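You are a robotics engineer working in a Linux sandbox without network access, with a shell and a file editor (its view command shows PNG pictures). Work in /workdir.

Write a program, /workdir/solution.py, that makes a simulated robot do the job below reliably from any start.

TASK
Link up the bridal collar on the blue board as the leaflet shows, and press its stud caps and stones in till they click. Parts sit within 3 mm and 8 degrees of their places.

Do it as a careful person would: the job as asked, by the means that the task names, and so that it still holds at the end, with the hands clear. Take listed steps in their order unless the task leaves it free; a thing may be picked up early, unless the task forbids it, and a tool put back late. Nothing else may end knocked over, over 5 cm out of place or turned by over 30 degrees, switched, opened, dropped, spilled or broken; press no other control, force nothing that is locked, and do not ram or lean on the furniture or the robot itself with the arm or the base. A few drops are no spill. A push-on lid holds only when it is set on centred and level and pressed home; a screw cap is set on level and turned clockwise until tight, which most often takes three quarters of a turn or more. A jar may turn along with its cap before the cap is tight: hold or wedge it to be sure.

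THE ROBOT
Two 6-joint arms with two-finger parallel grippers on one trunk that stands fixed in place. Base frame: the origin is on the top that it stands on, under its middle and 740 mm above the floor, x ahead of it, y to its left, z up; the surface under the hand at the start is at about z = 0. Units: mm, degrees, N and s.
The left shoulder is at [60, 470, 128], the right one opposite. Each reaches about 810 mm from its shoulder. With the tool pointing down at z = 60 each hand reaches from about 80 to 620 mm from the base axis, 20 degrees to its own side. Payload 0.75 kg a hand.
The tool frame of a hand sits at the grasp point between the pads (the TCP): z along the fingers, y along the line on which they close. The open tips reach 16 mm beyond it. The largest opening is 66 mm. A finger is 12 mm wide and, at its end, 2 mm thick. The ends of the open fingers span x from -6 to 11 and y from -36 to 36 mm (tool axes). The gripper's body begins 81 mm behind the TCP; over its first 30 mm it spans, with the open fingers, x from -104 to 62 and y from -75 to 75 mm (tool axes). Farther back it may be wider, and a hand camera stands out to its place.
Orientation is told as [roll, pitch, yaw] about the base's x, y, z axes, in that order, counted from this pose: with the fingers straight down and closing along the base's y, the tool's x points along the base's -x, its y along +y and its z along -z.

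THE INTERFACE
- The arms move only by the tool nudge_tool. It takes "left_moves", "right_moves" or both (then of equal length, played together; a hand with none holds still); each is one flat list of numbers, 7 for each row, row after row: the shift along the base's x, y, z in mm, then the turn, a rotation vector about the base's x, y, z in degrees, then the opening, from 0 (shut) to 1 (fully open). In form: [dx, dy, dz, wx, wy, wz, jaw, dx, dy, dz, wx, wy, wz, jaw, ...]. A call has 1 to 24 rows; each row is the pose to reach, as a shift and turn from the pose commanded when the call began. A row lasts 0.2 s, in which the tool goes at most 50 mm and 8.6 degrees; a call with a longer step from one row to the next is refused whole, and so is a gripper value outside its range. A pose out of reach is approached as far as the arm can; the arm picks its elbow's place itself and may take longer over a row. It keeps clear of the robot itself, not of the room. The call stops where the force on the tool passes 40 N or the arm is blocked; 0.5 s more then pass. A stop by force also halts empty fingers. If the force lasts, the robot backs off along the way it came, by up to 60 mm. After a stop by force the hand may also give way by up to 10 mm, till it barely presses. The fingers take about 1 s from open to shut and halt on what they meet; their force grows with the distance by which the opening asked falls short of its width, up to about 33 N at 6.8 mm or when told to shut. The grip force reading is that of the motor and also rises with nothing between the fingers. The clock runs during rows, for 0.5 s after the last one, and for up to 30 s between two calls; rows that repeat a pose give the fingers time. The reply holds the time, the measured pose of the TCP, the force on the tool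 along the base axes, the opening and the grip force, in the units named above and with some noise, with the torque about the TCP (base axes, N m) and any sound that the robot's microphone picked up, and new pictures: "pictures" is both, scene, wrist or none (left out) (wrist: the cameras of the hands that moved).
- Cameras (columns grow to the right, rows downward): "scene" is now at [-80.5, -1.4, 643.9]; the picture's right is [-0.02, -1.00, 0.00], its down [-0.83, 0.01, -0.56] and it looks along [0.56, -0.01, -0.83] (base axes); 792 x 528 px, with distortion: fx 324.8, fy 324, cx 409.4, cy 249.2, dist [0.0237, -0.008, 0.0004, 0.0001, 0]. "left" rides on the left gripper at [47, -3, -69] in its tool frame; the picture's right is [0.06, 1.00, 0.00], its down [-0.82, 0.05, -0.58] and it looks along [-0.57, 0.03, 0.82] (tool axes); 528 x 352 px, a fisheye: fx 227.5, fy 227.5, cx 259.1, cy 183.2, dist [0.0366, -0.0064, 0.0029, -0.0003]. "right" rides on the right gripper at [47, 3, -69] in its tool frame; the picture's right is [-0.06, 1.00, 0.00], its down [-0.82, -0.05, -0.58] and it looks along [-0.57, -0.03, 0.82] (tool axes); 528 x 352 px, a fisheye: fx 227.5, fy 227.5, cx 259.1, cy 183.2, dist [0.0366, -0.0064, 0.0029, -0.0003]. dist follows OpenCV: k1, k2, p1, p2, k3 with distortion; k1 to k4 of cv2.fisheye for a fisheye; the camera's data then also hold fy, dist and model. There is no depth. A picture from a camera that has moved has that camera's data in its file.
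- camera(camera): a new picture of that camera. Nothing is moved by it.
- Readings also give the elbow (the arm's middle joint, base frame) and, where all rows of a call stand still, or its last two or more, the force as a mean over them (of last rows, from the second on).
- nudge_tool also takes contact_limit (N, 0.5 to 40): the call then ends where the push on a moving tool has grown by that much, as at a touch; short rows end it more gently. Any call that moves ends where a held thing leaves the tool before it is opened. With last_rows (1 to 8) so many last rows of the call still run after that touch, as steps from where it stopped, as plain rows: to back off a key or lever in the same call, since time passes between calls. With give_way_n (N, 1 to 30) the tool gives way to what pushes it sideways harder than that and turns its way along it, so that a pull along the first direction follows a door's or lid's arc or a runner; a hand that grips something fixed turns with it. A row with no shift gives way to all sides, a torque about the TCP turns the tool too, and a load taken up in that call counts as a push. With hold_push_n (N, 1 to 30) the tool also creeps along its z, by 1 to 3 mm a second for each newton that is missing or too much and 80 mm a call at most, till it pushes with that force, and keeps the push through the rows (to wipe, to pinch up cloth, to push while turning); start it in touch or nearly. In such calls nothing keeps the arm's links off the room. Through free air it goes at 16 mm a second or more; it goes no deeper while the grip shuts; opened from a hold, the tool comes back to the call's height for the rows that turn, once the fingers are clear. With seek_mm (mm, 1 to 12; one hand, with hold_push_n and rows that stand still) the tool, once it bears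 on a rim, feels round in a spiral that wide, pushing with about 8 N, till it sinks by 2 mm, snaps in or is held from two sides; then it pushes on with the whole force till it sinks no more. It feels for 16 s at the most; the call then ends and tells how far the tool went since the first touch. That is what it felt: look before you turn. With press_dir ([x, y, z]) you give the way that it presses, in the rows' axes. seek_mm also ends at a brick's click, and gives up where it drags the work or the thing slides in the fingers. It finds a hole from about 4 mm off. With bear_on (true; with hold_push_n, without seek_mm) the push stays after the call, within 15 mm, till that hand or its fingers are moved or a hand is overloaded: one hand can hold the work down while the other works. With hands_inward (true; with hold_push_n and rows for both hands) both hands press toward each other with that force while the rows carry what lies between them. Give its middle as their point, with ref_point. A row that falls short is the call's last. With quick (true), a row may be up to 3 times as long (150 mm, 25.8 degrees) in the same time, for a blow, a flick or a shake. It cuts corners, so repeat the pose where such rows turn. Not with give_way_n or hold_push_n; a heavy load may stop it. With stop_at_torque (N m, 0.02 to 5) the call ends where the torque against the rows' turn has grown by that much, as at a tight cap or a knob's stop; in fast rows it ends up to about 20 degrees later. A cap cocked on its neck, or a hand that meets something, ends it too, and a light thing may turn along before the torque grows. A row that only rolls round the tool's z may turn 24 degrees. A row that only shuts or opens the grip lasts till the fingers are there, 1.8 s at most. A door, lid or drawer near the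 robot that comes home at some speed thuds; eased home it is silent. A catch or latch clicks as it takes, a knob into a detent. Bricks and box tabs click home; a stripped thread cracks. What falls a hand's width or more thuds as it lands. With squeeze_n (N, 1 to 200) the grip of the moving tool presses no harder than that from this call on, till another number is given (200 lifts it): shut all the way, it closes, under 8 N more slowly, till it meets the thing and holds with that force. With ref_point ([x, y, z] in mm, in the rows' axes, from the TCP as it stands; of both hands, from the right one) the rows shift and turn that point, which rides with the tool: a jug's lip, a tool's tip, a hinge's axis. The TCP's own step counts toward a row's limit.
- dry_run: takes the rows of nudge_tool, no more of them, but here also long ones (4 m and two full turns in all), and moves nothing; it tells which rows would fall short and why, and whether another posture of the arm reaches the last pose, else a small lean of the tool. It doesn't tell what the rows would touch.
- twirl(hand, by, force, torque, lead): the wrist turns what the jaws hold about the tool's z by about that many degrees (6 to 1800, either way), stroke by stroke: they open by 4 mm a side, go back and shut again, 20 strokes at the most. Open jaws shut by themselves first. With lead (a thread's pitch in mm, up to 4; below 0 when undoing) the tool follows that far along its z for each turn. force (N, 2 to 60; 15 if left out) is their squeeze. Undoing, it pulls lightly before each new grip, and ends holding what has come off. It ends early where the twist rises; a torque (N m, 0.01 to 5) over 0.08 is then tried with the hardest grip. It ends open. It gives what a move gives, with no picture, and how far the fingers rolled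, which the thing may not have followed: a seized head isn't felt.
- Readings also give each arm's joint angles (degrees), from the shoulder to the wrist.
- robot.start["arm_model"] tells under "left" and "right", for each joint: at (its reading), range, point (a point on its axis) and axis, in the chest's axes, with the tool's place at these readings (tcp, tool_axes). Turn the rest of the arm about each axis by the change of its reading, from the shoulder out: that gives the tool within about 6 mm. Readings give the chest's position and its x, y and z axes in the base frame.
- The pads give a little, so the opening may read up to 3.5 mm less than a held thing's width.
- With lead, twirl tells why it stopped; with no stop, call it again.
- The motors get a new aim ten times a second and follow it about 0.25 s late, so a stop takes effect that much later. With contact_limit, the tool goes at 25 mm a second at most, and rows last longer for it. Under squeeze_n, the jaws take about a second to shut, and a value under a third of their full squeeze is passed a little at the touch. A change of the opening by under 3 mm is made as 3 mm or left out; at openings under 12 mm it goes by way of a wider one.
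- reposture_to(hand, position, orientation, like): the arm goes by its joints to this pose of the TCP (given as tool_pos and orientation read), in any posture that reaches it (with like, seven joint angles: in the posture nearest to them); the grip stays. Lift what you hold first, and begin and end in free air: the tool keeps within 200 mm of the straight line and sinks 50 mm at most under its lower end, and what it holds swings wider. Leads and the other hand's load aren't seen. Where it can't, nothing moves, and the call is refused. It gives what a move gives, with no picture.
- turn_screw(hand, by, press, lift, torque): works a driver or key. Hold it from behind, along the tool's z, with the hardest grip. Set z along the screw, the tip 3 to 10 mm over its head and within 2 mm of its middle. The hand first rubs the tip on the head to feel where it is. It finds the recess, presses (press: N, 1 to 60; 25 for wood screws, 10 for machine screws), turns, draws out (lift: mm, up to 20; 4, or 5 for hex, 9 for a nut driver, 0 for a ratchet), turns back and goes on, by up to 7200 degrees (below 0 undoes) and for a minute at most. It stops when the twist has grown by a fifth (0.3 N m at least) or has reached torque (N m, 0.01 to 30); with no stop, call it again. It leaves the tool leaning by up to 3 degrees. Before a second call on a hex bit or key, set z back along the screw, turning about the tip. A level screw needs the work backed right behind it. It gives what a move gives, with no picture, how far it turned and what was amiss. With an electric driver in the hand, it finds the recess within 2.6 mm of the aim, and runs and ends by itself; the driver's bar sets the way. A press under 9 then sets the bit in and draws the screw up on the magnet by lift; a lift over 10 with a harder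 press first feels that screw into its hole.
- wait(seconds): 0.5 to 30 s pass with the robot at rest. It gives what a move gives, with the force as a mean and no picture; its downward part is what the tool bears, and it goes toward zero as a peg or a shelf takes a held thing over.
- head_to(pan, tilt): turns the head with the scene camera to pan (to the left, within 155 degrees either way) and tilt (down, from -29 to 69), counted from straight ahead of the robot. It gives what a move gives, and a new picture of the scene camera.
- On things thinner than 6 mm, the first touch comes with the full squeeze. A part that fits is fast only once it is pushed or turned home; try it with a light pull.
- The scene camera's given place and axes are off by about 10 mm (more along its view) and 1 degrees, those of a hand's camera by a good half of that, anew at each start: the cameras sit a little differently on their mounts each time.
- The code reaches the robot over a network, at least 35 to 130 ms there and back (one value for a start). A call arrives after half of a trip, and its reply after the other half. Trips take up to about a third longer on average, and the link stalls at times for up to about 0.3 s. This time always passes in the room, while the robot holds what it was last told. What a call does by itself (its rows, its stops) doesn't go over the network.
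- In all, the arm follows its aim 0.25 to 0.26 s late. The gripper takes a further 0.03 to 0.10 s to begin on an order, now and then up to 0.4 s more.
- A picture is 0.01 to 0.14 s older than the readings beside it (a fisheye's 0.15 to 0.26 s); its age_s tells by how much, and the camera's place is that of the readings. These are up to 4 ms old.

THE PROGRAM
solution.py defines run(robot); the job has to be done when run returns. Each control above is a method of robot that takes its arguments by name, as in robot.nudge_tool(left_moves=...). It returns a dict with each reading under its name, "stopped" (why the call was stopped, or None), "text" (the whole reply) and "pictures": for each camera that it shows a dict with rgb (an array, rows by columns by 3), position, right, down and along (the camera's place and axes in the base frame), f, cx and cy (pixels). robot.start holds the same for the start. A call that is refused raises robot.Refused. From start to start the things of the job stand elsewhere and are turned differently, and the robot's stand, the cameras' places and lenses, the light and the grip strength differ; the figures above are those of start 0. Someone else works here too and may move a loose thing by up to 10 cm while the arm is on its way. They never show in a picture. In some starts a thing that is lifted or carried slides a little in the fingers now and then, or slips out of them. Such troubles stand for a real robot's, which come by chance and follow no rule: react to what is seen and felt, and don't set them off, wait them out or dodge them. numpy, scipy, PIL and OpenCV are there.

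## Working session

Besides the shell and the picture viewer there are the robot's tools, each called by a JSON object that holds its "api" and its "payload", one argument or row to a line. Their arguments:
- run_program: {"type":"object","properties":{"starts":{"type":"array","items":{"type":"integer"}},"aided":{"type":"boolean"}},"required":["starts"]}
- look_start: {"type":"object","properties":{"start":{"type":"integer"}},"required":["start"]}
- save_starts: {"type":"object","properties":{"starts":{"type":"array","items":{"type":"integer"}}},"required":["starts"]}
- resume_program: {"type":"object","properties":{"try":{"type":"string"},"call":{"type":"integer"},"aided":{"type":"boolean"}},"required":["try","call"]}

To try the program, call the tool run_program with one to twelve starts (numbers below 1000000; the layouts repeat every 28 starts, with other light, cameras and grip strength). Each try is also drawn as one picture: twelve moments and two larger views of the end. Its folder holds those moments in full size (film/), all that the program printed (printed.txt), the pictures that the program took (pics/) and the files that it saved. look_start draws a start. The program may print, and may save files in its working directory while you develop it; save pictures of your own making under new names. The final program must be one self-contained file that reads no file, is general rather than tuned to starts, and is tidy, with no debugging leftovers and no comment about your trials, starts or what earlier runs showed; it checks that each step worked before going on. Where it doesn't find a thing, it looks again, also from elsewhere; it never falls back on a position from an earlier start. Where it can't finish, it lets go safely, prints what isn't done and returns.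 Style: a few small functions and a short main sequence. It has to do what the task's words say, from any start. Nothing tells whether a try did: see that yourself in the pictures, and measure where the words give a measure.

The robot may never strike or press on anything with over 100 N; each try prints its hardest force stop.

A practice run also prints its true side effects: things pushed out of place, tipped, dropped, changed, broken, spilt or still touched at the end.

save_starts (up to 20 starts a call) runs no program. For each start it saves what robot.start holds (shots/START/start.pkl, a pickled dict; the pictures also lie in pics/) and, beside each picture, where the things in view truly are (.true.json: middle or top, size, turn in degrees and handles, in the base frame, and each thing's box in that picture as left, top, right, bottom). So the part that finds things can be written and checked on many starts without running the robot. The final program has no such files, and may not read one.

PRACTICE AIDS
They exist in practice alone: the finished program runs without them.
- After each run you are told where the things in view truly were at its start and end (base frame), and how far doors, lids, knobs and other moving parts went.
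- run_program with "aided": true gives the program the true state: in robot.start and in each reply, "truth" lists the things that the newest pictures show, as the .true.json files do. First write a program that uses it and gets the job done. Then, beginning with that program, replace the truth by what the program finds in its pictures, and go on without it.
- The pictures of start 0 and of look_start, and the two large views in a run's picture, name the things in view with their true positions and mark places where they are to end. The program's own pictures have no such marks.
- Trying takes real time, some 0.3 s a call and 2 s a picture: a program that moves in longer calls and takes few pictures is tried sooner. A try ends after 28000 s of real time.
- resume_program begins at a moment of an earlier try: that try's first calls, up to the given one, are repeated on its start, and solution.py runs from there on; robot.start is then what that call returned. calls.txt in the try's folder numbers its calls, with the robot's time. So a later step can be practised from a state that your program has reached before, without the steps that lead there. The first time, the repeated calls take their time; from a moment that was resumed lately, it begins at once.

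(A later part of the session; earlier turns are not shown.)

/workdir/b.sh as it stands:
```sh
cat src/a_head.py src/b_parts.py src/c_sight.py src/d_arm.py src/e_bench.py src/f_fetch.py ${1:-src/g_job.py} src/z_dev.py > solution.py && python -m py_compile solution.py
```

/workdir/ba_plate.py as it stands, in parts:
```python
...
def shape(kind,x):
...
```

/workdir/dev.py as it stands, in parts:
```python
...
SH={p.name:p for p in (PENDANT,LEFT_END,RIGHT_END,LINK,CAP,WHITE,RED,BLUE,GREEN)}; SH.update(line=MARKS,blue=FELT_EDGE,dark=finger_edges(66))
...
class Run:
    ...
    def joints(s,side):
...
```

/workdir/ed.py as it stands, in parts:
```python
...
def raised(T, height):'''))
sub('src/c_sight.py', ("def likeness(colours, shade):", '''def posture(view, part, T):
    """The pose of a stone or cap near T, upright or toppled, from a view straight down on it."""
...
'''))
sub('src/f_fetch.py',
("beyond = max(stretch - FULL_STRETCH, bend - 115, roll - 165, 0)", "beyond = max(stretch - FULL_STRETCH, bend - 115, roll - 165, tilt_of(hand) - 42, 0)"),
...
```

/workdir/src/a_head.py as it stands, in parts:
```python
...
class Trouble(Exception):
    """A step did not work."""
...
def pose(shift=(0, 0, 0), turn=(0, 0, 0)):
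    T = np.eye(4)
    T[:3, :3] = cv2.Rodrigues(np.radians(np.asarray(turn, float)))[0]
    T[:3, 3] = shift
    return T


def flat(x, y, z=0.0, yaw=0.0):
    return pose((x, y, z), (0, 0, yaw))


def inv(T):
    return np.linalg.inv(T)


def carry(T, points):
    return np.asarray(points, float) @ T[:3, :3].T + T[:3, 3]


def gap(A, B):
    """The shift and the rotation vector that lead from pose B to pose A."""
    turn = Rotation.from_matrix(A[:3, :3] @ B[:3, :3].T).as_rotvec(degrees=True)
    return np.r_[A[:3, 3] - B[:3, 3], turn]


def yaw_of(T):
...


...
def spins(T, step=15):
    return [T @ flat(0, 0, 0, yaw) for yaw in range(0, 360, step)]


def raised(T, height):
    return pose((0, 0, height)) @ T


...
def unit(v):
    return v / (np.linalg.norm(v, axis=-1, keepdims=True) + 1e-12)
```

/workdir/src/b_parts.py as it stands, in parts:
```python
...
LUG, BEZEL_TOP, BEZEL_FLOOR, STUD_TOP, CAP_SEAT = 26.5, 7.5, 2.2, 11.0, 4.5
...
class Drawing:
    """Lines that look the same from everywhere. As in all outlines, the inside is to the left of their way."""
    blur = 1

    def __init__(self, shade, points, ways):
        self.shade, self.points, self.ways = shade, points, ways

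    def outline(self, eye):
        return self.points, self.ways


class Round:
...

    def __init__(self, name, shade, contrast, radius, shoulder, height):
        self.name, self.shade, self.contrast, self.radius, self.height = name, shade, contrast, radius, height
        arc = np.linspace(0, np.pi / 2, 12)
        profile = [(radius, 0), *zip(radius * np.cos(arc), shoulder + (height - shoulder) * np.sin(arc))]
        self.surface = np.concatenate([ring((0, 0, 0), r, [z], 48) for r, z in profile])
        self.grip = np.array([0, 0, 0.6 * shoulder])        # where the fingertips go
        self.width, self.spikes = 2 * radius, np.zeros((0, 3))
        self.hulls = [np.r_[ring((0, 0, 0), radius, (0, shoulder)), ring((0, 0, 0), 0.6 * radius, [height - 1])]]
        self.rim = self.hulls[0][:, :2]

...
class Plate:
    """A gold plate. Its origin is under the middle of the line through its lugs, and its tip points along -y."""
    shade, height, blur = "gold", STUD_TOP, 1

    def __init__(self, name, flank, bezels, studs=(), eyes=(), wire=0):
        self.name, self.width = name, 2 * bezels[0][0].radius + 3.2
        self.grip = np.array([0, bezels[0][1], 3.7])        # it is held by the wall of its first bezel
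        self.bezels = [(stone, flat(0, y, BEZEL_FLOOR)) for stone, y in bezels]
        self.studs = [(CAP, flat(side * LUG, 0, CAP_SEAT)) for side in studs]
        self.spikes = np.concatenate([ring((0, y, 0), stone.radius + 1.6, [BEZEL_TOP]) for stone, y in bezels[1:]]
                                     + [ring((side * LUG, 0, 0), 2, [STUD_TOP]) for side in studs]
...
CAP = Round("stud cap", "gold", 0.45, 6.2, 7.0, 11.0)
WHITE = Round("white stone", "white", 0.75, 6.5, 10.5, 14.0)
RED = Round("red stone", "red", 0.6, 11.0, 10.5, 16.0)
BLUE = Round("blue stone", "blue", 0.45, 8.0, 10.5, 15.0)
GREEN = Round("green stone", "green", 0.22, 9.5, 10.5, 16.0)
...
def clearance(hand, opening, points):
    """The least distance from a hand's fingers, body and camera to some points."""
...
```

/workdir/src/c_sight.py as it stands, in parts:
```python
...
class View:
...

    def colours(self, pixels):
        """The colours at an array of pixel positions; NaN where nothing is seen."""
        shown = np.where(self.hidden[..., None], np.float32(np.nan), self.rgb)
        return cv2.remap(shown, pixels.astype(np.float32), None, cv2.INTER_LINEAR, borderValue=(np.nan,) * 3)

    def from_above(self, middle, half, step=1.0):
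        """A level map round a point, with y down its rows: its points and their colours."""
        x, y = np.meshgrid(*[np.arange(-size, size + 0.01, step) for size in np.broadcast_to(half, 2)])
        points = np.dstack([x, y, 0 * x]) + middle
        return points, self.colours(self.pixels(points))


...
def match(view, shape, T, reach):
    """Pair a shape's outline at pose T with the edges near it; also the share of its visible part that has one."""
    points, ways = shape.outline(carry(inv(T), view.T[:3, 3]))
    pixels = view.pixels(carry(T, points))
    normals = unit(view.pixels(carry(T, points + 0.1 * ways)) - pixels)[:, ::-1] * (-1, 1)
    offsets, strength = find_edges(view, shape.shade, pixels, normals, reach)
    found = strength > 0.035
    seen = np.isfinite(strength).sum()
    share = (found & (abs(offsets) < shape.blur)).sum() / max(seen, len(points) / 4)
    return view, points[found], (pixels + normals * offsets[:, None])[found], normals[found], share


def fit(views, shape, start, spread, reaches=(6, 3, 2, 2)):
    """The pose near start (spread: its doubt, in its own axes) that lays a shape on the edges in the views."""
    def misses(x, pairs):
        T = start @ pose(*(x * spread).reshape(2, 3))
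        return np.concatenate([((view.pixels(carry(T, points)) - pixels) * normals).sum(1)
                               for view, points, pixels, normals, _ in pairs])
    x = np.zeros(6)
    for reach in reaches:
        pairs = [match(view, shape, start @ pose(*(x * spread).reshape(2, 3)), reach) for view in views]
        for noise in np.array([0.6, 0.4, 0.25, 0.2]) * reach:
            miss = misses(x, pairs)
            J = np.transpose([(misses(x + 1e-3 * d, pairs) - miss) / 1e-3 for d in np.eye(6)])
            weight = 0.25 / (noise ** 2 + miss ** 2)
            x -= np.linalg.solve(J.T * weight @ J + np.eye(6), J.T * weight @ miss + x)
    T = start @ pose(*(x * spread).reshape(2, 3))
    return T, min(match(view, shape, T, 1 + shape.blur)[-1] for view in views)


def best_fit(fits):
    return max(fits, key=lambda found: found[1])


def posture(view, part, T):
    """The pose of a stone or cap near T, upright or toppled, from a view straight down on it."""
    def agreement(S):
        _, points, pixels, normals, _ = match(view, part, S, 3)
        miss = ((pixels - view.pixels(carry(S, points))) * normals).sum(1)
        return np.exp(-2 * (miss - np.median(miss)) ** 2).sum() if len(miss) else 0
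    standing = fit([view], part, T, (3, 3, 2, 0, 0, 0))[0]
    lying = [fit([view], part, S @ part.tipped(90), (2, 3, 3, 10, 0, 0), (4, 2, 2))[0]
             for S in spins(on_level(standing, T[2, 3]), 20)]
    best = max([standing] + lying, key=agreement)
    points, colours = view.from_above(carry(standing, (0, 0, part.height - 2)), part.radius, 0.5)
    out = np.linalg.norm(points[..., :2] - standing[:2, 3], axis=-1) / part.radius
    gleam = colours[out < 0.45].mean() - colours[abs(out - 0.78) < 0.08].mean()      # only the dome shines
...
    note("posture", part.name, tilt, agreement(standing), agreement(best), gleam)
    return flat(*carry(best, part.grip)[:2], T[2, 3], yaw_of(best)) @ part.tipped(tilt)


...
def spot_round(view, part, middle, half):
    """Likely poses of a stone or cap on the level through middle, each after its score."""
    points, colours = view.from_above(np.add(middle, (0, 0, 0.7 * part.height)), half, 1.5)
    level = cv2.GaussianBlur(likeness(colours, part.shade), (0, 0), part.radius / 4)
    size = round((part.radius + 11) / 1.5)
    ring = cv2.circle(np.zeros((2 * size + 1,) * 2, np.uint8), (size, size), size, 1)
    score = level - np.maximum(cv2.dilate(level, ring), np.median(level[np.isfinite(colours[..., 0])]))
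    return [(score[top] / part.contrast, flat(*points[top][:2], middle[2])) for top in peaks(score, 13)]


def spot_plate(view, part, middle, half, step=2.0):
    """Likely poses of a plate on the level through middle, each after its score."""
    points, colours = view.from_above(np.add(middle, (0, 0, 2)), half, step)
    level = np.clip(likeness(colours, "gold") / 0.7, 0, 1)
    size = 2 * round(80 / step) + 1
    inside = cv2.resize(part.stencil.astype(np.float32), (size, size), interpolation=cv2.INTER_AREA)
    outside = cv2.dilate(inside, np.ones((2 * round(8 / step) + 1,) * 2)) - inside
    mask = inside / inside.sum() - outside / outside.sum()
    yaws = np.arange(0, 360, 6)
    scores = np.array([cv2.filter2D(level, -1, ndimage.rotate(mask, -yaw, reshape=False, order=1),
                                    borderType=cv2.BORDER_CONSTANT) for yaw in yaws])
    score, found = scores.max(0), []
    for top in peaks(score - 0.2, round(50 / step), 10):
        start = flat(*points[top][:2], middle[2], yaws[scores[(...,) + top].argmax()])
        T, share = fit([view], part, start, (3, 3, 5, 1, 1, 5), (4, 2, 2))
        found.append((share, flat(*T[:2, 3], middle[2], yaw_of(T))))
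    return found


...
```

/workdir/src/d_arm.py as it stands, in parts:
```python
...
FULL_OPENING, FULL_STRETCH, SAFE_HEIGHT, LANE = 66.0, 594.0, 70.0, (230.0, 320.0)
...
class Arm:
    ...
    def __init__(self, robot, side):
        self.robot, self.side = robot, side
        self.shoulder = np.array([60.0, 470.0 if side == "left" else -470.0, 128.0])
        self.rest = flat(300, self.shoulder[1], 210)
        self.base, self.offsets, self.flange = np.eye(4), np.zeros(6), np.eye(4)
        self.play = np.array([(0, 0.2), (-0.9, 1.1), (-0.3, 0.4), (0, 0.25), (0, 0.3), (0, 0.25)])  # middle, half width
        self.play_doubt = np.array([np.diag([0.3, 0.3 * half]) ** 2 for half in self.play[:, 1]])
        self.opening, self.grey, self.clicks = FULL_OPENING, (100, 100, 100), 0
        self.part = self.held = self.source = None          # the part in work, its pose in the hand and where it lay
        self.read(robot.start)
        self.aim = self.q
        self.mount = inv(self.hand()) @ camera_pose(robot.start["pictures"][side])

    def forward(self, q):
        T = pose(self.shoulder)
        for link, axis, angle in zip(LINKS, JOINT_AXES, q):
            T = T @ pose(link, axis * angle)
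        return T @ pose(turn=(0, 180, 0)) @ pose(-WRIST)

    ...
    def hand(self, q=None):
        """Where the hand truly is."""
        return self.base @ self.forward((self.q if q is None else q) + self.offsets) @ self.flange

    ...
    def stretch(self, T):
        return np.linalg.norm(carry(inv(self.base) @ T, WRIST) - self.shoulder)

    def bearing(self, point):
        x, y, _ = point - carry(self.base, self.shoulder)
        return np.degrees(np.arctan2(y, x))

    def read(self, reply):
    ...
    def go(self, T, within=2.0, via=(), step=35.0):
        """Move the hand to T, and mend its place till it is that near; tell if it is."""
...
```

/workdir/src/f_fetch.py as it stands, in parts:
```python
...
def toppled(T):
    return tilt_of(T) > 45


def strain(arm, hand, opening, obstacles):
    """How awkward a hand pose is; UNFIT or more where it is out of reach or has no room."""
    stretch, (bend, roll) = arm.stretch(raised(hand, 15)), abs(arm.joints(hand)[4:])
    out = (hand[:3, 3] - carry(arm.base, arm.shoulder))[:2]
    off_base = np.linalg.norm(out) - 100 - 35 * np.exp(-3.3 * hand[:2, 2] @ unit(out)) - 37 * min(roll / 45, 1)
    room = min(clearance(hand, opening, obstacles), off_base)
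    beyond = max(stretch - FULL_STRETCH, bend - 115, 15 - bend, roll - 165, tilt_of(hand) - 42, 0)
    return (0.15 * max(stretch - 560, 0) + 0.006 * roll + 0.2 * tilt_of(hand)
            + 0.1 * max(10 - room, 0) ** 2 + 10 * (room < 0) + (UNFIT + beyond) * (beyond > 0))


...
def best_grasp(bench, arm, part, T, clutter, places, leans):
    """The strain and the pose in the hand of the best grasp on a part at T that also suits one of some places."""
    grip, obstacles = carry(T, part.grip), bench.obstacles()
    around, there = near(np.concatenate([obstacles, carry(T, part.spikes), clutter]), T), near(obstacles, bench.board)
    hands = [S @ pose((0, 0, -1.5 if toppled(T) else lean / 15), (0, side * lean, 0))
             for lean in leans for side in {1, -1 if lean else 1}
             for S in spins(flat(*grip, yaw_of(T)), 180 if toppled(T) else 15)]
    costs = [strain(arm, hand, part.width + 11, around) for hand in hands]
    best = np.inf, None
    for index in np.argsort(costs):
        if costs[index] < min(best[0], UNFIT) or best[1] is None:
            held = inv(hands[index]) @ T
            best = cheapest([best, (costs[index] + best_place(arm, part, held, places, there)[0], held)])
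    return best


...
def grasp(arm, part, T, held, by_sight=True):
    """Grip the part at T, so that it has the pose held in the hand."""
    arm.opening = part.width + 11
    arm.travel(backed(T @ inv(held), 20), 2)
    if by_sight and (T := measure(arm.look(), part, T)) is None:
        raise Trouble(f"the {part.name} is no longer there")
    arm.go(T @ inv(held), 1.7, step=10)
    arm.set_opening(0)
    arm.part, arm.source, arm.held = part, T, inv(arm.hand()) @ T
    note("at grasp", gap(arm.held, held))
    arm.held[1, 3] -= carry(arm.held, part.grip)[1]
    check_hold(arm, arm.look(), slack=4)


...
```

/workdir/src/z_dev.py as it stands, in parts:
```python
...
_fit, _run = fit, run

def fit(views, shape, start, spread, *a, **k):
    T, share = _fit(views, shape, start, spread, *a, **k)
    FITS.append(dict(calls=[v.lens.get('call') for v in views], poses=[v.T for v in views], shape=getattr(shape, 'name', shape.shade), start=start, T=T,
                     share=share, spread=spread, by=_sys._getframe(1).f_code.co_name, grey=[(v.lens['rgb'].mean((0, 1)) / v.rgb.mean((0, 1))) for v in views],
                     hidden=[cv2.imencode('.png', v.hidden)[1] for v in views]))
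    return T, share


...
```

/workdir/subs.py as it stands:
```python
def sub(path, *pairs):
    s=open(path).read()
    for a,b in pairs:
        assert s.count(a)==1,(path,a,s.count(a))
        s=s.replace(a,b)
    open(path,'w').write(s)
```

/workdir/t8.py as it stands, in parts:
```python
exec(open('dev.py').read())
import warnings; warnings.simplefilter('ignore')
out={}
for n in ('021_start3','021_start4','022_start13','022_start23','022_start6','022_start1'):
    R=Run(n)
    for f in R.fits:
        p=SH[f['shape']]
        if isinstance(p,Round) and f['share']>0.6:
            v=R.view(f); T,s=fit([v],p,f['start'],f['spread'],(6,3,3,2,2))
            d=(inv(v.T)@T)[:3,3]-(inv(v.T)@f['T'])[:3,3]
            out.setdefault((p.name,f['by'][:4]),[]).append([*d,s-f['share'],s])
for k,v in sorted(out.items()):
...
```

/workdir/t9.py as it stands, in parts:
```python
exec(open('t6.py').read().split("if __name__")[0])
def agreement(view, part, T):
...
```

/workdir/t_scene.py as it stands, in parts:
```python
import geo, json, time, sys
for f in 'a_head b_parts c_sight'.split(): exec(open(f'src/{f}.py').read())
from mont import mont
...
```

```bash
cd /workdir && python - <<'E'
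from subs import sub
sub('src/c_sight.py',
('''    def colours(self, pixels):''','''    def showing(self, shape):
        """The view with its burnt-out patches in the colour of a shape that tends to glare."""
        if shape.glare is None:
            return self
        view = copy.copy(self)
        burnt = np.clip(self.lens["rgb"][..., :2].min(-1, keepdims=True) / np.float32(20) - 11.75, 0, 1)
        view.rgb = self.rgb + burnt * (np.float32(shape.glare) - self.rgb)
        return view

    def colours(self, pixels):'''),
("    x = np.zeros(6)\n","    x, views = np.zeros(6), [view.showing(shape) for view in views]\n"),
("points, colours = view.from_above(np.add(middle, (0, 0, 0.7 * part.height)), half, 1.5)","points, colours = view.showing(part).from_above(np.add(middle, (0, 0, 0.7 * part.height)), half, 1.5)"),
("points, colours = view.from_above(np.add(middle, (0, 0, 2)), half, step)","points, colours = view.showing(part).from_above(np.add(middle, (0, 0, 2)), half, step)"),
('''    gleam = colours[out < 0.45].mean() - colours[abs(out - 0.78) < 0.08].mean()      # only the dome shines
    tilt = 90 if best is not standing else 180 if gleam < (0.045 if part is WHITE else 0.13) else 0
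''','''    middle, edge = colours[out < 0.45], colours[abs(out - 0.78) < 0.08]
    gleam = middle.mean() - edge.mean()
    dull = gleam < (0.045 if part is WHITE else 0.1) and (middle * view.grey).mean() < 240
    tilt = 90 if best is not standing else 180 if dull else 0                       # the dome always has a highlight
'''))
sub('src/b_parts.py',
("    blur = 1\n\n","    blur, glare = 1, None\n\n"),
("def __init__(self, name, shade, contrast, radius, shoulder, height):\n","def __init__(self, name, shade, contrast, radius, shoulder, height, glare=None):\n"),
("        arc = np.linspace(0, np.pi / 2, 12)\n","        self.glare, arc = glare, np.linspace(0, np.pi / 2, 12)\n"),
('shade, height, blur = "gold", STUD_TOP, 1','shade, glare, height, blur = "gold", (1.5, 1.25, 0.6), STUD_TOP, 1'),
('0.75, 6.5, 10.5, 14.0)','0.75, 6.5, 10.5, 14.0, glare=1.9)'),
('"blue", 0.45, 8.0','"blue", 0.33, 8.0'))
sub('src/f_fetch.py',
('''    stretch, (bend, roll) = arm.stretch(raised(hand, 15)), abs(arm.joints(hand)[4:])
    out = (hand[:3, 3] - carry(arm.base, arm.shoulder))[:2]
    off_base = np.linalg.norm(out) - 100 - 35 * np.exp(-3.3 * hand[:2, 2] @ unit(out)) - 37 * min(roll / 45, 1)
    room = min(clearance(hand, opening, obstacles), off_base)
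''','''    q = arm.joints(hand)
    stretch, (bend, roll) = arm.stretch(raised(hand, 15)), abs(q[4:])
    room = min(clearance(hand, opening, obstacles), arm.off_base(q))
'''),
("spins(flat(*grip, yaw_of(T)), 180 if toppled(T) else 15)]","(spins(flat(*grip, yaw_of(T)), 180) if toppled(T) else spins(flat(*grip, arm.bearing(grip))))]"),
('''    arm.go(T @ inv(held), 1.7, step=10)
''','''    if not arm.go(T @ inv(held), 1.7, step=10) and np.linalg.norm(gap(arm.hand() @ held, T)[:3]) > 5:
        arm.base_radius += 5
        raise Trouble(f"the hand does not get to the {part.name}")
'''))
sub('src/d_arm.py',
('''    def bearing(self, point):''','''    def off_base(self, q):
        """How far outside the zone round its own base, which it refuses to enter, the arm holds its hand at q."""
        T = self.forward(q)
        out = (T[:3, 3] - self.shoulder)[:2]
        needed = 35 * np.exp(-3.3 * T[:2, 2] @ unit(out)) + 45 * np.sin(np.radians(min(1.5 * abs(q[5]), 90)))
        return np.linalg.norm(out) - self.base_radius - needed

    def bearing(self, point):'''),
("self.opening, self.grey, self.clicks = FULL_OPENING, (100, 100, 100), 0","self.opening, self.grey, self.clicks, self.base_radius = FULL_OPENING, (100, 100, 100), 0, 103"))
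E
cat > t14.py <<'E'
exec(open('dev.py').read())
import warnings; warnings.simplefilter('ignore')
for n in sys.argv[1:]:
    R=Run(n); out={}
    for f in R.fits:
        p=SH[f['shape']]
        if p.glare is not None and f['by'] in ('measure','check_hold','refresh','<genexpr>') and (f['share']>0.6 or n.endswith('46')):
            v=R.view(f); T,s=fit([v],p,f['start'],f['spread'],(6,3,3,2,2))
            g=p.glare; p.glare=None; T0,s0=fit([v],p,f['start'],f['spread'],(6,3,3,2,2)); 
            a0=max([0]+[h[0] for h in spot_round(v,p,T[:3,3],40)]) if p is WHITE and f['by']=='measure' else 0
            p.glare=g
            a=max([0]+[h[0] for h in spot_round(v,p,T[:3,3],40)]) if p is WHITE and f['by']=='measure' else 0
            if abs(s-s0)>0.06 or np.linalg.norm(gap(T,T0)[:3])>0.35 or abs(a-a0)>.05: print(n,f['calls'],p.name,f['by'],'%.2f > %.2f'%(s0,s),gap(T,T0),'%.2f > %.2f'%(a0,a))
E
python t14.py 027_start46 027_start44 027_start28 027_start38 022_start23 | cut -c1-140
```

```text
027_start46 [153] pendant plate measure 0.80 > 0.75 [-0.53  0.46 -3.37  2.83  0.29  0.88] 0.00 > 0.00
027_start46 [155] pendant plate measure 0.92 > 0.83 [-0.15  0.37 -1.92  2.79  2.44  0.62] 0.00 > 0.00
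027_start46 [160] pendant plate <genexpr> 0.93 > 0.72 [ 0.32 -0.07 -0.73  4.16 -0.39  0.2 ] 0.00 > 0.00
027_start46 [160] pendant plate <genexpr> 0.93 > 0.72 [ 0.32 -0.07 -0.73  4.16 -0.39  0.2 ] 0.00 > 0.00
027_start46 [171] pendant plate measure 0.87 > 0.92 [ 0.32 -0.33 -0.33  0.04  0.37 -0.07] 0.00 > 0.00
027_start46 [179] pendant plate measure 0.49 > 0.98 [-0.13  0.14 -0.8  -0.1  -0.72  0.02] 0.00 > 0.00
027_start46 [189] pendant plate measure 0.64 > 0.94 [-0.05  0.09 -2.57 -1.35 -1.9  -0.01] 0.00 > 0.00
027_start46 [240] pendant plate measure 0.65 > 0.94 [ 0.02  0.14 -2.3  -0.88 -1.84 -0.1 ] 0.00 > 0.00
027_start44 [52] pendant plate measure 0.97 > 0.97 [ 0.26  0.02 -0.39  0.11  0.41 -0.01] 0.00 > 0.00
027_start44 [87] right end plate measure 0.73 > 0.83 [ 0.02  0.09 -0.12 -0.49 -0.07 -0.4 ] 0.00 > 0.00
027_start44 [145] left end plate measure 0.97 > 0.97 [ 0.16  0.09 -0.35  0.   -0.12  0.  ] 0.00 > 0.00
027_start44 [150] link plate measure 0.90 > 0.97 [ 0.04 -0.14 -0.35  0.04 -0.4   0.22] 0.00 > 0.00
027_start44 [332] white stone measure 1.00 > 1.00 [ 0.01 -0.02  0.    0.    0.    0.  ] 0.69 > 0.79
027_start28 [48] pendant plate measure 0.88 > 0.94 [ 0.01 -0.04 -0.38 -0.42 -0.62 -0.01] 0.00 > 0.00
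027_start28 [50] pendant plate measure 0.92 > 0.93 [-0.01 -0.03 -0.35 -0.41 -0.89  0.01] 0.00 > 0.00
027_start28 [84] right end plate measure 0.89 > 0.94 [ 0.22  0.21 -0.89  0.42 -1.28 -0.24] 0.00 > 0.00
027_start28 [335] white stone measure 1.00 > 1.00 [ 0.   -0.01  0.    0.    0.    0.  ] 0.90 > 1.05
027_start28 [338] white stone measure 0.93 > 0.97 [0.09 0.04 0.   0.   0.   0.  ] 1.10 > 1.53
027_start28 [364] white stone measure 1.00 > 1.00 [ 0.01 -0.    0.    0.    0.    0.  ] 0.76 > 0.81
027_start28 [567] pendant plate refresh 0.62 > 0.68 [ 0.02 -0.01  0.02  0.    0.03  0.04] 0.00 > 0.00
027_start38 [49] pendant plate measure 0.81 > 0.89 [ 0.08 -0.05 -0.62  0.46 -0.96  0.13] 0.00 > 0.00
027_start38 [53] pendant plate measure 0.76 > 0.89 [ 0.12  0.01 -0.7   0.5  -0.98  0.16] 0.00 > 0.00
027_start38 [56] pendant plate <genexpr> 0.71 > 0.80 [-0.02 -0.03 -0.64  0.15 -2.3   0.02] 0.00 > 0.00
027_start38 [56] pendant plate <genexpr> 0.71 > 0.80 [-0.02 -0.03 -0.64  0.15 -2.3   0.02] 0.00 > 0.00
027_start38 [189] pendant plate refresh 0.91 > 0.84 [-0.01 -0.06 -0.    0.01  0.    0.17] 0.00 > 0.00
027_start38 [295] white stone measure 0.78 > 0.78 [ 0.05 -0.01  0.    0.    0.    0.  ] 0.76 > 0.91
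027_start38 [307] pendant plate refresh 0.94 > 0.82 [ 0.78  0.16  0.05  0.01 -0.01  0.46] 0.00 > 0.00
027_start38 [366] pendant plate refresh 0.88 > 0.80 [ 0.03  0.01 -0.04 -0.   -0.04  0.45] 0.00 > 0.00
027_start38 [414] link plate refresh 0.68 > 0.67 [-0.42  0.22  0.03 -0.01 -0.01  0.06] 0.00 > 0.00
022_start23 [307] white stone measure 1.00 > 1.00 [-0.02 -0.04  0.    0.    0.    0.  ] 0.68 > 0.95
022_start23 [332] white stone measure 1.00 > 1.00 [ 0.04 -0.01  0.    0.    0.    0.  ] 0.83 > 1.08
```

```bash
cd /workdir && python - <<'E'
from subs import sub
import re
s=open('src/c_sight.py').read()
a=s.index("def fit(views"); b=s.index("def best_fit")
s=s[:a]+'''def fit(view, shape, start, spread, reaches=(6, 3, 2, 2)):
    """The pose near start (spread: its doubt, in its own axes) that lays a shape on the edges in a view, and its share."""
    def moved(x):
        return start @ pose(*(x * spread).reshape(2, 3))

    def misses(x):
        return ((view.pixels(carry(moved(x), points)) - pixels) * normals).sum(1)
    x = np.zeros(6)
    for reach in reaches:
        points, pixels, normals, _ = match(view, shape, moved(x), reach)
        for noise in np.array([0.6, 0.4, 0.25, 0.2]) * reach:
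            miss = misses(x)
            J = np.transpose([(misses(x + 1e-3 * d) - miss) / 1e-3 for d in np.eye(6)])
            weight = 0.25 / (noise ** 2 + miss ** 2)
            x -= np.linalg.solve(J.T * weight @ J + np.eye(6), J.T * weight @ miss + x)
    return moved(x), match(view, shape, moved(x), 1 + shape.blur)[-1]


'''+s[b:]
s=s.replace("    return view, points[found],","    return points[found],").replace("_, points, pixels, normals, _ = match","points, pixels, normals, _ = match")
s=s.replace('''    points, colours = view.showing(part).from_above(np.add(middle, (0, 0, 2)), half, step)''','''    view = view.showing(part)
    points, colours = view.from_above(np.add(middle, (0, 0, 2)), half, step)''')
open('src/c_sight.py','w').write(s)
for f in 'c_sight e_bench f_fetch g_job'.split():
    s=open(f'src/{f}.py').read()
    s=re.sub(r'fit\(\[(view(?:\.without\((?:[^()]|\(\))*\))?)\],',r'fit(\1,',s)
    open(f'src/{f}.py','w').write(s)
sub('src/f_fetch.py',("    T, share = fit(view, part, T, spread)\n","    T, share = best_fit(fit(seen, part, T, spread) for seen in (view, view.showing(part)))\n"))
sub('src/z_dev.py',("def fit(views, shape, start, spread, *a, **k):\n    T, share = _fit(views, shape, start, spread, *a, **k)\n","def fit(view, shape, start, spread, *a, **k):\n    T, share = _fit(view, shape, start, spread, *a, **k)\n    views, by = [view], _sys._getframe(1)\n    by = by.f_code.co_qualname.split('.<')[0].split('.')[-1]\n"),
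("by=_sys._getframe(1).f_code.co_name, grey=[(v.lens['rgb'].mean((0, 1)) / v.rgb.mean((0, 1))) for v in views]","by=by, grey=[np.array(v.grey) for v in views]"))
sub('src/b_parts.py',("    blur, glare = 1, None\n\n","    blur = 1\n\n"))
E
grep -n "fit(\[" src/[a-g]*.py; sed -i 's/fit(\[v\]/fit(v/g; s/_, points, pixels, normals, _ = match/points, pixels, normals, _ = match/' t7.py t9.py t14.py t8.py t_scene.py; sh b.sh; cat t_scene.py | head -40
```

```text
import geo, json, time, sys
for f in 'a_head b_parts c_sight'.split(): exec(open(f'src/{f}.py').read())
from mont import mont
np.set_printoptions(precision=2,suppress=True,linewidth=200)
N={'long pendant plate':PENDANT,'left end plate':LEFT_END,'right end plate':RIGHT_END,'link plate':LINK,'stud cap':CAP,'red cabochon':RED,'white cabochon':WHITE,'green cabochon':GREEN,'blue cabochon':BLUE}
OFF={PENDANT:(0.5,32.5),LINK:(-.5,13),RIGHT_END:(-16,8),LEFT_END:(16,8)}
ims=[]
for i in range(int(sys.argv[1]),int(sys.argv[2])):
    c=geo.load(f'shots/{i}/pics/000_scene.png'); T=geo.campose(c)
    v=View(c,T,1); grey=np.nanmedian(v.from_above((300,-330,0),(150,120),4)[1],(0,1)); v=View(c,T,grey)
    B,sh=spot_board(v); tr=json.load(open(f'shots/{i}/pics/000_scene.true.json'))['things']
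    out=[]; Bl=flat(*B[:2,3],FELT_HEIGHT,yaw_of(B)); v.T=Bl@inv(B)@v.T; e=gap(B,Bl); B=Bl; L=spot_leaflets(v,B); F=L[L[:,2]==0]; errs=[]
    for n,p in N.items():
        true=[flat(*t['centre'][:2],0,t['yaw'])@flat(*OFF.get(p,(0,0))) for t in tr if t['name']==n]
        C=(spot_plate if isinstance(p,Plate) else spot_round)(v,p,(290,0,0),(340,680))
        C=[(s,S) for s,S in C if not ((abs(F[:,1]-S[1,3])<5)&(F[:,0]<S[0,3])).any()]
        errs+=[min(np.linalg.norm(gap(S,t)[:2]) for s,S in C) for t in true]
        hit=[any(np.linalg.norm(gap(S,t)[:2])<48 and (isinstance(p,Round) or abs(gap(S,t)[5])<20) for t in true) for s,S in C]
        ok=all(hit[:len(true)])
        out.append(n[:2]+('' if ok else '!!')+' %.2f/%.2f'%(min([s for (s,S),h in zip(C,hit) if h]+[9]),max([s for (s,S),h in zip(C,hit) if not h]+[0])))
    print(i,B[:2,3].round(),round(yaw_of(B),1),round(sh,2),e[2:5].round(1),int(np.median(errs)),int(max(errs)),' '.join(out))
    L=spot_leaflets(v,B); im=c['rgb'].copy()
    for u in v.pixels(L[L[:,2]%90==0]): cv2.circle(im,tuple(u.round().astype(int)),1,(255,0,0),-1)
    ims.append(im[:,:,::-1])
mont(ims[:12],3,'v/a.png',0.65)
```

```bash
cd /workdir && ls && wc -l src/*.py && cat src/a_head.py src/b_parts.py
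```

```text
__pycache__
armfit.py
b.sh
ba_board.pkl
ba_board.py
ba_fing.pkl
ba_fing.py
ba_plate.pkl
ba_plate.py
bezfit.py
bf.sh
cams005.pkl
dev.py
ed.py
explib.py
geo.py
jj.py
jl.py
mont.py
old
ov.py
pic.py
pics
plot.py
runs
shots
solution.py
src
start0
subs.py
summ.py
t1.py
t10.py
t11.py
t12.py
t13.py
t14.py
t2.py
t3.py
t4.py
t5.py
t6.py
t7.py
t8.py
t9.py
t_main.py
t_plan.py
t_scene.py
t_servo.py
t_w2.py
t_wrist.py
v
   77 src/a_head.py
  154 src/b_parts.py
  196 src/c_sight.py
  212 src/d_arm.py
  135 src/e_bench.py
  253 src/f_fetch.py
  158 src/g_job.py
   52 src/x_drop.py
   20 src/x_dry.py
   29 src/x_fault.py
   62 src/z_dev.py
 1348 total
"""Link up the bridal collar on the blue board, then press in its stud caps and stones.

The arm readings are too coarse for this work, so each hand camera is first tied to its own
fingertips and to the board. Every part is then measured in the fingers and steered onto its place.
Lengths are in mm, angles in degrees, poses are 4 x 4 matrices.
"""
import copy
import itertools

import cv2
import numpy as np
from scipy import ndimage, optimize
from scipy.spatial.transform import Rotation


class Trouble(Exception):
    """A step did not work."""


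# ---------------------------------------------------------------- poses

def pose(shift=(0, 0, 0), turn=(0, 0, 0)):
    T = np.eye(4)
    T[:3, :3] = cv2.Rodrigues(np.radians(np.asarray(turn, float)))[0]
    T[:3, 3] = shift
    return T


def flat(x, y, z=0.0, yaw=0.0):
    return pose((x, y, z), (0, 0, yaw))


def inv(T):
    return np.linalg.inv(T)


def carry(T, points):
    return np.asarray(points, float) @ T[:3, :3].T + T[:3, 3]


def gap(A, B):
    """The shift and the rotation vector that lead from pose B to pose A."""
    turn = Rotation.from_matrix(A[:3, :3] @ B[:3, :3].T).as_rotvec(degrees=True)
    return np.r_[A[:3, 3] - B[:3, 3], turn]


def yaw_of(T):
    return np.degrees(np.arctan2(-T[0, 1], T[1, 1]))


def tilt_of(T):
    return np.degrees(np.arccos(np.clip(T[2, 2], -1, 1)))


def apart(A, B):
    return np.linalg.norm(A[:2, 3] - B[:2, 3])


def on_level(T, height):
    return flat(*T[:2, 3], height, yaw_of(T))


def spins(T, step=15):
    return [T @ flat(0, 0, 0, yaw) for yaw in range(0, 360, step)]


def raised(T, height):
    return pose((0, 0, height)) @ T


def backed(T, length):
    return T @ pose((0, 0, length))


def unit(v):
    return v / (np.linalg.norm(v, axis=-1, keepdims=True) + 1e-12)

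# ---------------------------------------------------------------- the kit

FELT, FELT_HEIGHT = np.array([124.15, 104.45]), 16.0        # half sizes; the board's x is to the right
LUG, BEZEL_TOP, BEZEL_FLOOR, STUD_TOP, CAP_SEAT = 26.5, 7.5, 2.2, 11.0, 4.5
SHADES = {"gold": (0.5, 0.5, -1), "red": (1, -1, 0), "green": (-1, 1, 0), "blue": (-1, 0, 1),
          "white": (0.2, 0.2, 0.6), "dark": (-0.33, -0.33, -0.33)}


def along_sides(corners, step):
    """Points on the sides of a closed polygon, clear of its corners, each with its side's direction."""
    points, ways = [], []
    for a, b in zip(corners, np.roll(corners, -1, 0)):
        count = int(np.linalg.norm(b - a) / step)
        points += list(np.linspace(a, b, count + 1)[1:-1])
        ways += [unit(b - a)] * (count - 1)
    return np.array(points), np.array(ways)


def ring(middle, radius, heights, count=16):
    angles = np.linspace(0, 2 * np.pi, max(count, int(radius)), endpoint=False)
    return np.concatenate([np.c_[radius * np.cos(angles), radius * np.sin(angles), 0 * angles + z] for z in heights]) + middle


class Drawing:
    """Lines that look the same from everywhere. As in all outlines, the inside is to the left of their way."""
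    blur = 1

    def __init__(self, shade, points, ways):
        self.shade, self.points, self.ways = shade, points, ways

    def outline(self, eye):
        return self.points, self.ways


class Round:
    """A stone or a stud cap: a cylinder with a dome. Its origin is in the middle of its base."""
    blur = 2.5                                              # px; the gloss washes its outline out

    def __init__(self, name, shade, contrast, radius, shoulder, height, glare=None):
        self.name, self.shade, self.contrast, self.radius, self.height = name, shade, contrast, radius, height
        self.glare, arc = glare, np.linspace(0, np.pi / 2, 12)
        profile = [(radius, 0), *zip(radius * np.cos(arc), shoulder + (height - shoulder) * np.sin(arc))]
        self.surface = np.concatenate([ring((0, 0, 0), r, [z], 48) for r, z in profile])
        self.grip = np.array([0, 0, 0.6 * shoulder])        # where the fingertips go
        self.width, self.spikes = 2 * radius, np.zeros((0, 3))
        self.hulls = [np.r_[ring((0, 0, 0), radius, (0, shoulder)), ring((0, 0, 0), 0.6 * radius, [height - 1])]]
        self.rim = self.hulls[0][:, :2]

    def tipped(self, tilt):
        """Its pose when it rests with its grip point over the origin, tipped toward x by that angle."""
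        T = pose(turn=(0, tilt, 0)) @ pose(-self.grip)
        return raised(T, -carry(T, self.surface)[:, 2].min())

    def outline(self, eye):
        across = unit(np.cross((1e-6, 0, 1), eye))
        rays = (self.surface - eye) @ np.transpose([across, np.cross(unit(eye), across), -unit(eye)])
        seen = rays[:, :2] / rays[:, 2:]
        hull = np.pad(cv2.convexHull(np.float32(seen), returnPoints=False).ravel(), (0, 1), "wrap")
        run = np.r_[0, np.linalg.norm(np.diff(seen[hull], axis=0), axis=1).cumsum()]
        points = np.transpose([np.interp(np.arange(60) / 60, run / run[-1], axis) for axis in self.surface[hull].T])
        return points, unit(np.roll(points, -1, 0) - np.roll(points, 1, 0))


class Plate:
    """A gold plate. Its origin is under the middle of the line through its lugs, and its tip points along -y."""
    shade, glare, height, blur = "gold", (1.5, 1.25, 0.6), STUD_TOP, 1

    def __init__(self, name, flank, bezels, studs=(), eyes=(), wire=0):
        self.name, self.width = name, 2 * bezels[0][0].radius + 3.2
        self.grip = np.array([0, bezels[0][1], 3.7])        # it is held by the wall of its first bezel
        self.bezels = [(stone, flat(0, y, BEZEL_FLOOR)) for stone, y in bezels]
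        self.studs = [(CAP, flat(side * LUG, 0, CAP_SEAT)) for side in studs]
        self.spikes = np.concatenate([ring((0, y, 0), stone.radius + 1.6, [BEZEL_TOP]) for stone, y in bezels[1:]]
                                     + [ring((side * LUG, 0, 0), 2, [STUD_TOP]) for side in studs]
                                     + [ring((side * 23, 0, 0), 5, [CAP_SEAT + 1]) for side in eyes])
        half = np.array([(11, 12), (17, 3)] + flank, float)
        self.corners = np.r_[half, (half * (-1, 1))[-2::-1]]
        self.stencil = self.draw(studs + eyes, eyes, wire)
        rims = [rim[:, 0] / 10 - 80 for rim in cv2.findContours(self.stencil, cv2.RETR_LIST, cv2.CHAIN_APPROX_NONE)[0]]
        self.rim = np.concatenate([rim[::18] for rim in rims])
        self.ways = np.concatenate([unit(np.roll(rim, 7, 0) - np.roll(rim, -7, 0))[::18] for rim in rims])
        self.top = np.where(abs(self.rim[:, 0]) > 17.5, 4.4 if eyes else 2.0, 2.0) + 0.5 * (self.rim[:, 0] * wire > 17.5)
        self.distances = cv2.distanceTransform(1 - self.stencil, cv2.DIST_L2, 5)[::10, ::10] / 10
        flanks = (self.rim[:, 0] < -17.5, abs(self.rim[:, 0]) <= 17.5, self.rim[:, 0] > 17.5)
        self.hulls = [np.r_[np.insert(self.rim[flank], 2, 0, 1), np.insert(self.rim[flank], 2, 4, 1)] for flank in flanks]

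    def distance(self, points):
        """The least distance from the plate's area to some points in its frame."""
        x, y = np.clip(points[:, :2] + 80.5, 0, 159).astype(int).T
        return self.distances[y, x].min()

    def draw(self, lugs, eyes, wire):
        """The plate's area at ten pixels to the mm, with its origin in the middle."""
        def at(*points):
            return np.round((np.array(points) + 80) * 10).astype(np.int32)
        stencil = np.zeros((1600, 1600), np.uint8)
        cv2.fillPoly(stencil, [at(*self.corners)], 1)
        for side in lugs:
            cv2.line(stencil, *at((0, 0), (side * LUG, 0)), 1, 78)
            cv2.circle(stencil, *at((side * LUG, 0)), 65, 1, -1)
        for side in eyes:
            cv2.circle(stencil, *at((side * LUG, 0)), 24, 0, -1)
        if wire:
            bow = np.array([(16, -2.6), (25.8, -0.8), (35.7, 2.6), (45.6, 7.2), (57, 14.4), (60.9, 17.4)]) * (wire, 1)
            cv2.polylines(stencil, [at(*bow[:-1])], False, 1, 30)
            cv2.circle(stencil, *at(bow[-1]), 55, 1, -1)
            cv2.circle(stencil, *at(bow[-1]), 25, 0, -1)
        return stencil

    def outline(self, eye):
        facing = ((eye[:2] - self.rim) * self.ways[:, ::-1] * (1, -1)).sum(1) > 0
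        return np.c_[self.rim, self.top - 0.7 * facing], np.c_[self.ways, 0 * self.top]


CAP = Round("stud cap", "gold", 0.45, 6.2, 7.0, 11.0)
WHITE = Round("white stone", "white", 0.75, 6.5, 10.5, 14.0, glare=1.9)
RED = Round("red stone", "red", 0.6, 11.0, 10.5, 16.0)
BLUE = Round("blue stone", "blue", 0.33, 8.0, 10.5, 15.0)
GREEN = Round("green stone", "green", 0.22, 9.5, 10.5, 16.0)
SHORT, LONG = [(17, -18), (0, -38)], [(17, -22), (11, -64), (0, -74)]
PENDANT = Plate("pendant plate", LONG, [(WHITE, -32.8), (WHITE, -55.9), (RED, -5.8)], studs=(-1, 1))
LEFT_END = Plate("left end plate", SHORT, [(BLUE, -7.9)], studs=(1,), wire=-1)
RIGHT_END = Plate("right end plate", SHORT, [(BLUE, -7.9)], studs=(-1,), wire=1)
LINK = Plate("link plate", SHORT, [(GREEN, -7.9)], eyes=(-1, 1))

PLACES = {"pendant": (PENDANT, flat(0, -23.2)),
          "right end": (RIGHT_END, flat(83.06, 28.68, yaw=64)), "left end": (LEFT_END, flat(-83.06, 28.68, yaw=-64)),
          "right link": (LINK, flat(48.97, -9.14, yaw=32)), "left link": (LINK, flat(-48.97, -9.14, yaw=-32))}
FELT_EDGE = Drawing("blue", *along_sides(np.array([(1, 1, 0), (-1, 1, 0), (-1, -1, 0), (1, -1, 0)]) * np.r_[FELT, 0], 6))
MARKS = Drawing("line", *np.concatenate([along_sides(carry(place, np.insert(plate.corners, 2, 0, 1)), 2.5)
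                                         for plate, place in PLACES.values()], 1))

# A hand's frame lies between its fingertips: z up the fingers, y along their travel, x away from its camera.
FINGER_EDGES = (((-5.64, 3.01, 2.27), (-14.28, 22.4, 46.29), 20), ((0.7, -0.02, 0.01), (-3.62, 0.06, -0.14), 5),
                ((27.83, 6.46, 63.15), (5.97, 0.37, 3.69), 30))
FINGER_HULL = np.array([(4.7, 0, 0), (-4.9, 0, 0), (-5.2, 2, 0), (-14.3, 22.4, 46.3), (-20, 40, 59), (3, 60, 77),
                        (33, 8, 77)])


def finger_edges(opening):
    points = np.concatenate([np.linspace(*edge) for edge in FINGER_EDGES]) + (0, opening / 2, 0)
    ways = np.concatenate([[unit(np.subtract(a, b))] * count for a, b, count in FINGER_EDGES])
    return Drawing("dark", np.r_[points, points * (1, -1, 1)], np.r_[ways, ways * (-1, 1, -1)])


def clearance(hand, opening, points):
    """The least distance from a hand's fingers, body and camera to some points."""
    x, y, z = carry(inv(hand), points).T
    fingers = np.max([abs(y) - opening / 2 - 2 - 0.44 * z, x - 5 - 0.38 * z, -x - 5 - 0.2 * z, -z, z - 97], 0)
    body = np.max([abs(y) - 75, x - 107, -x - 60, 97 - z], 0)
    camera = np.max([abs(y) - 25, x + 25, -x - 66, 68 - z], 0)
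    return min(fingers.min(), body.min() - 8, camera.min() - 8)
```

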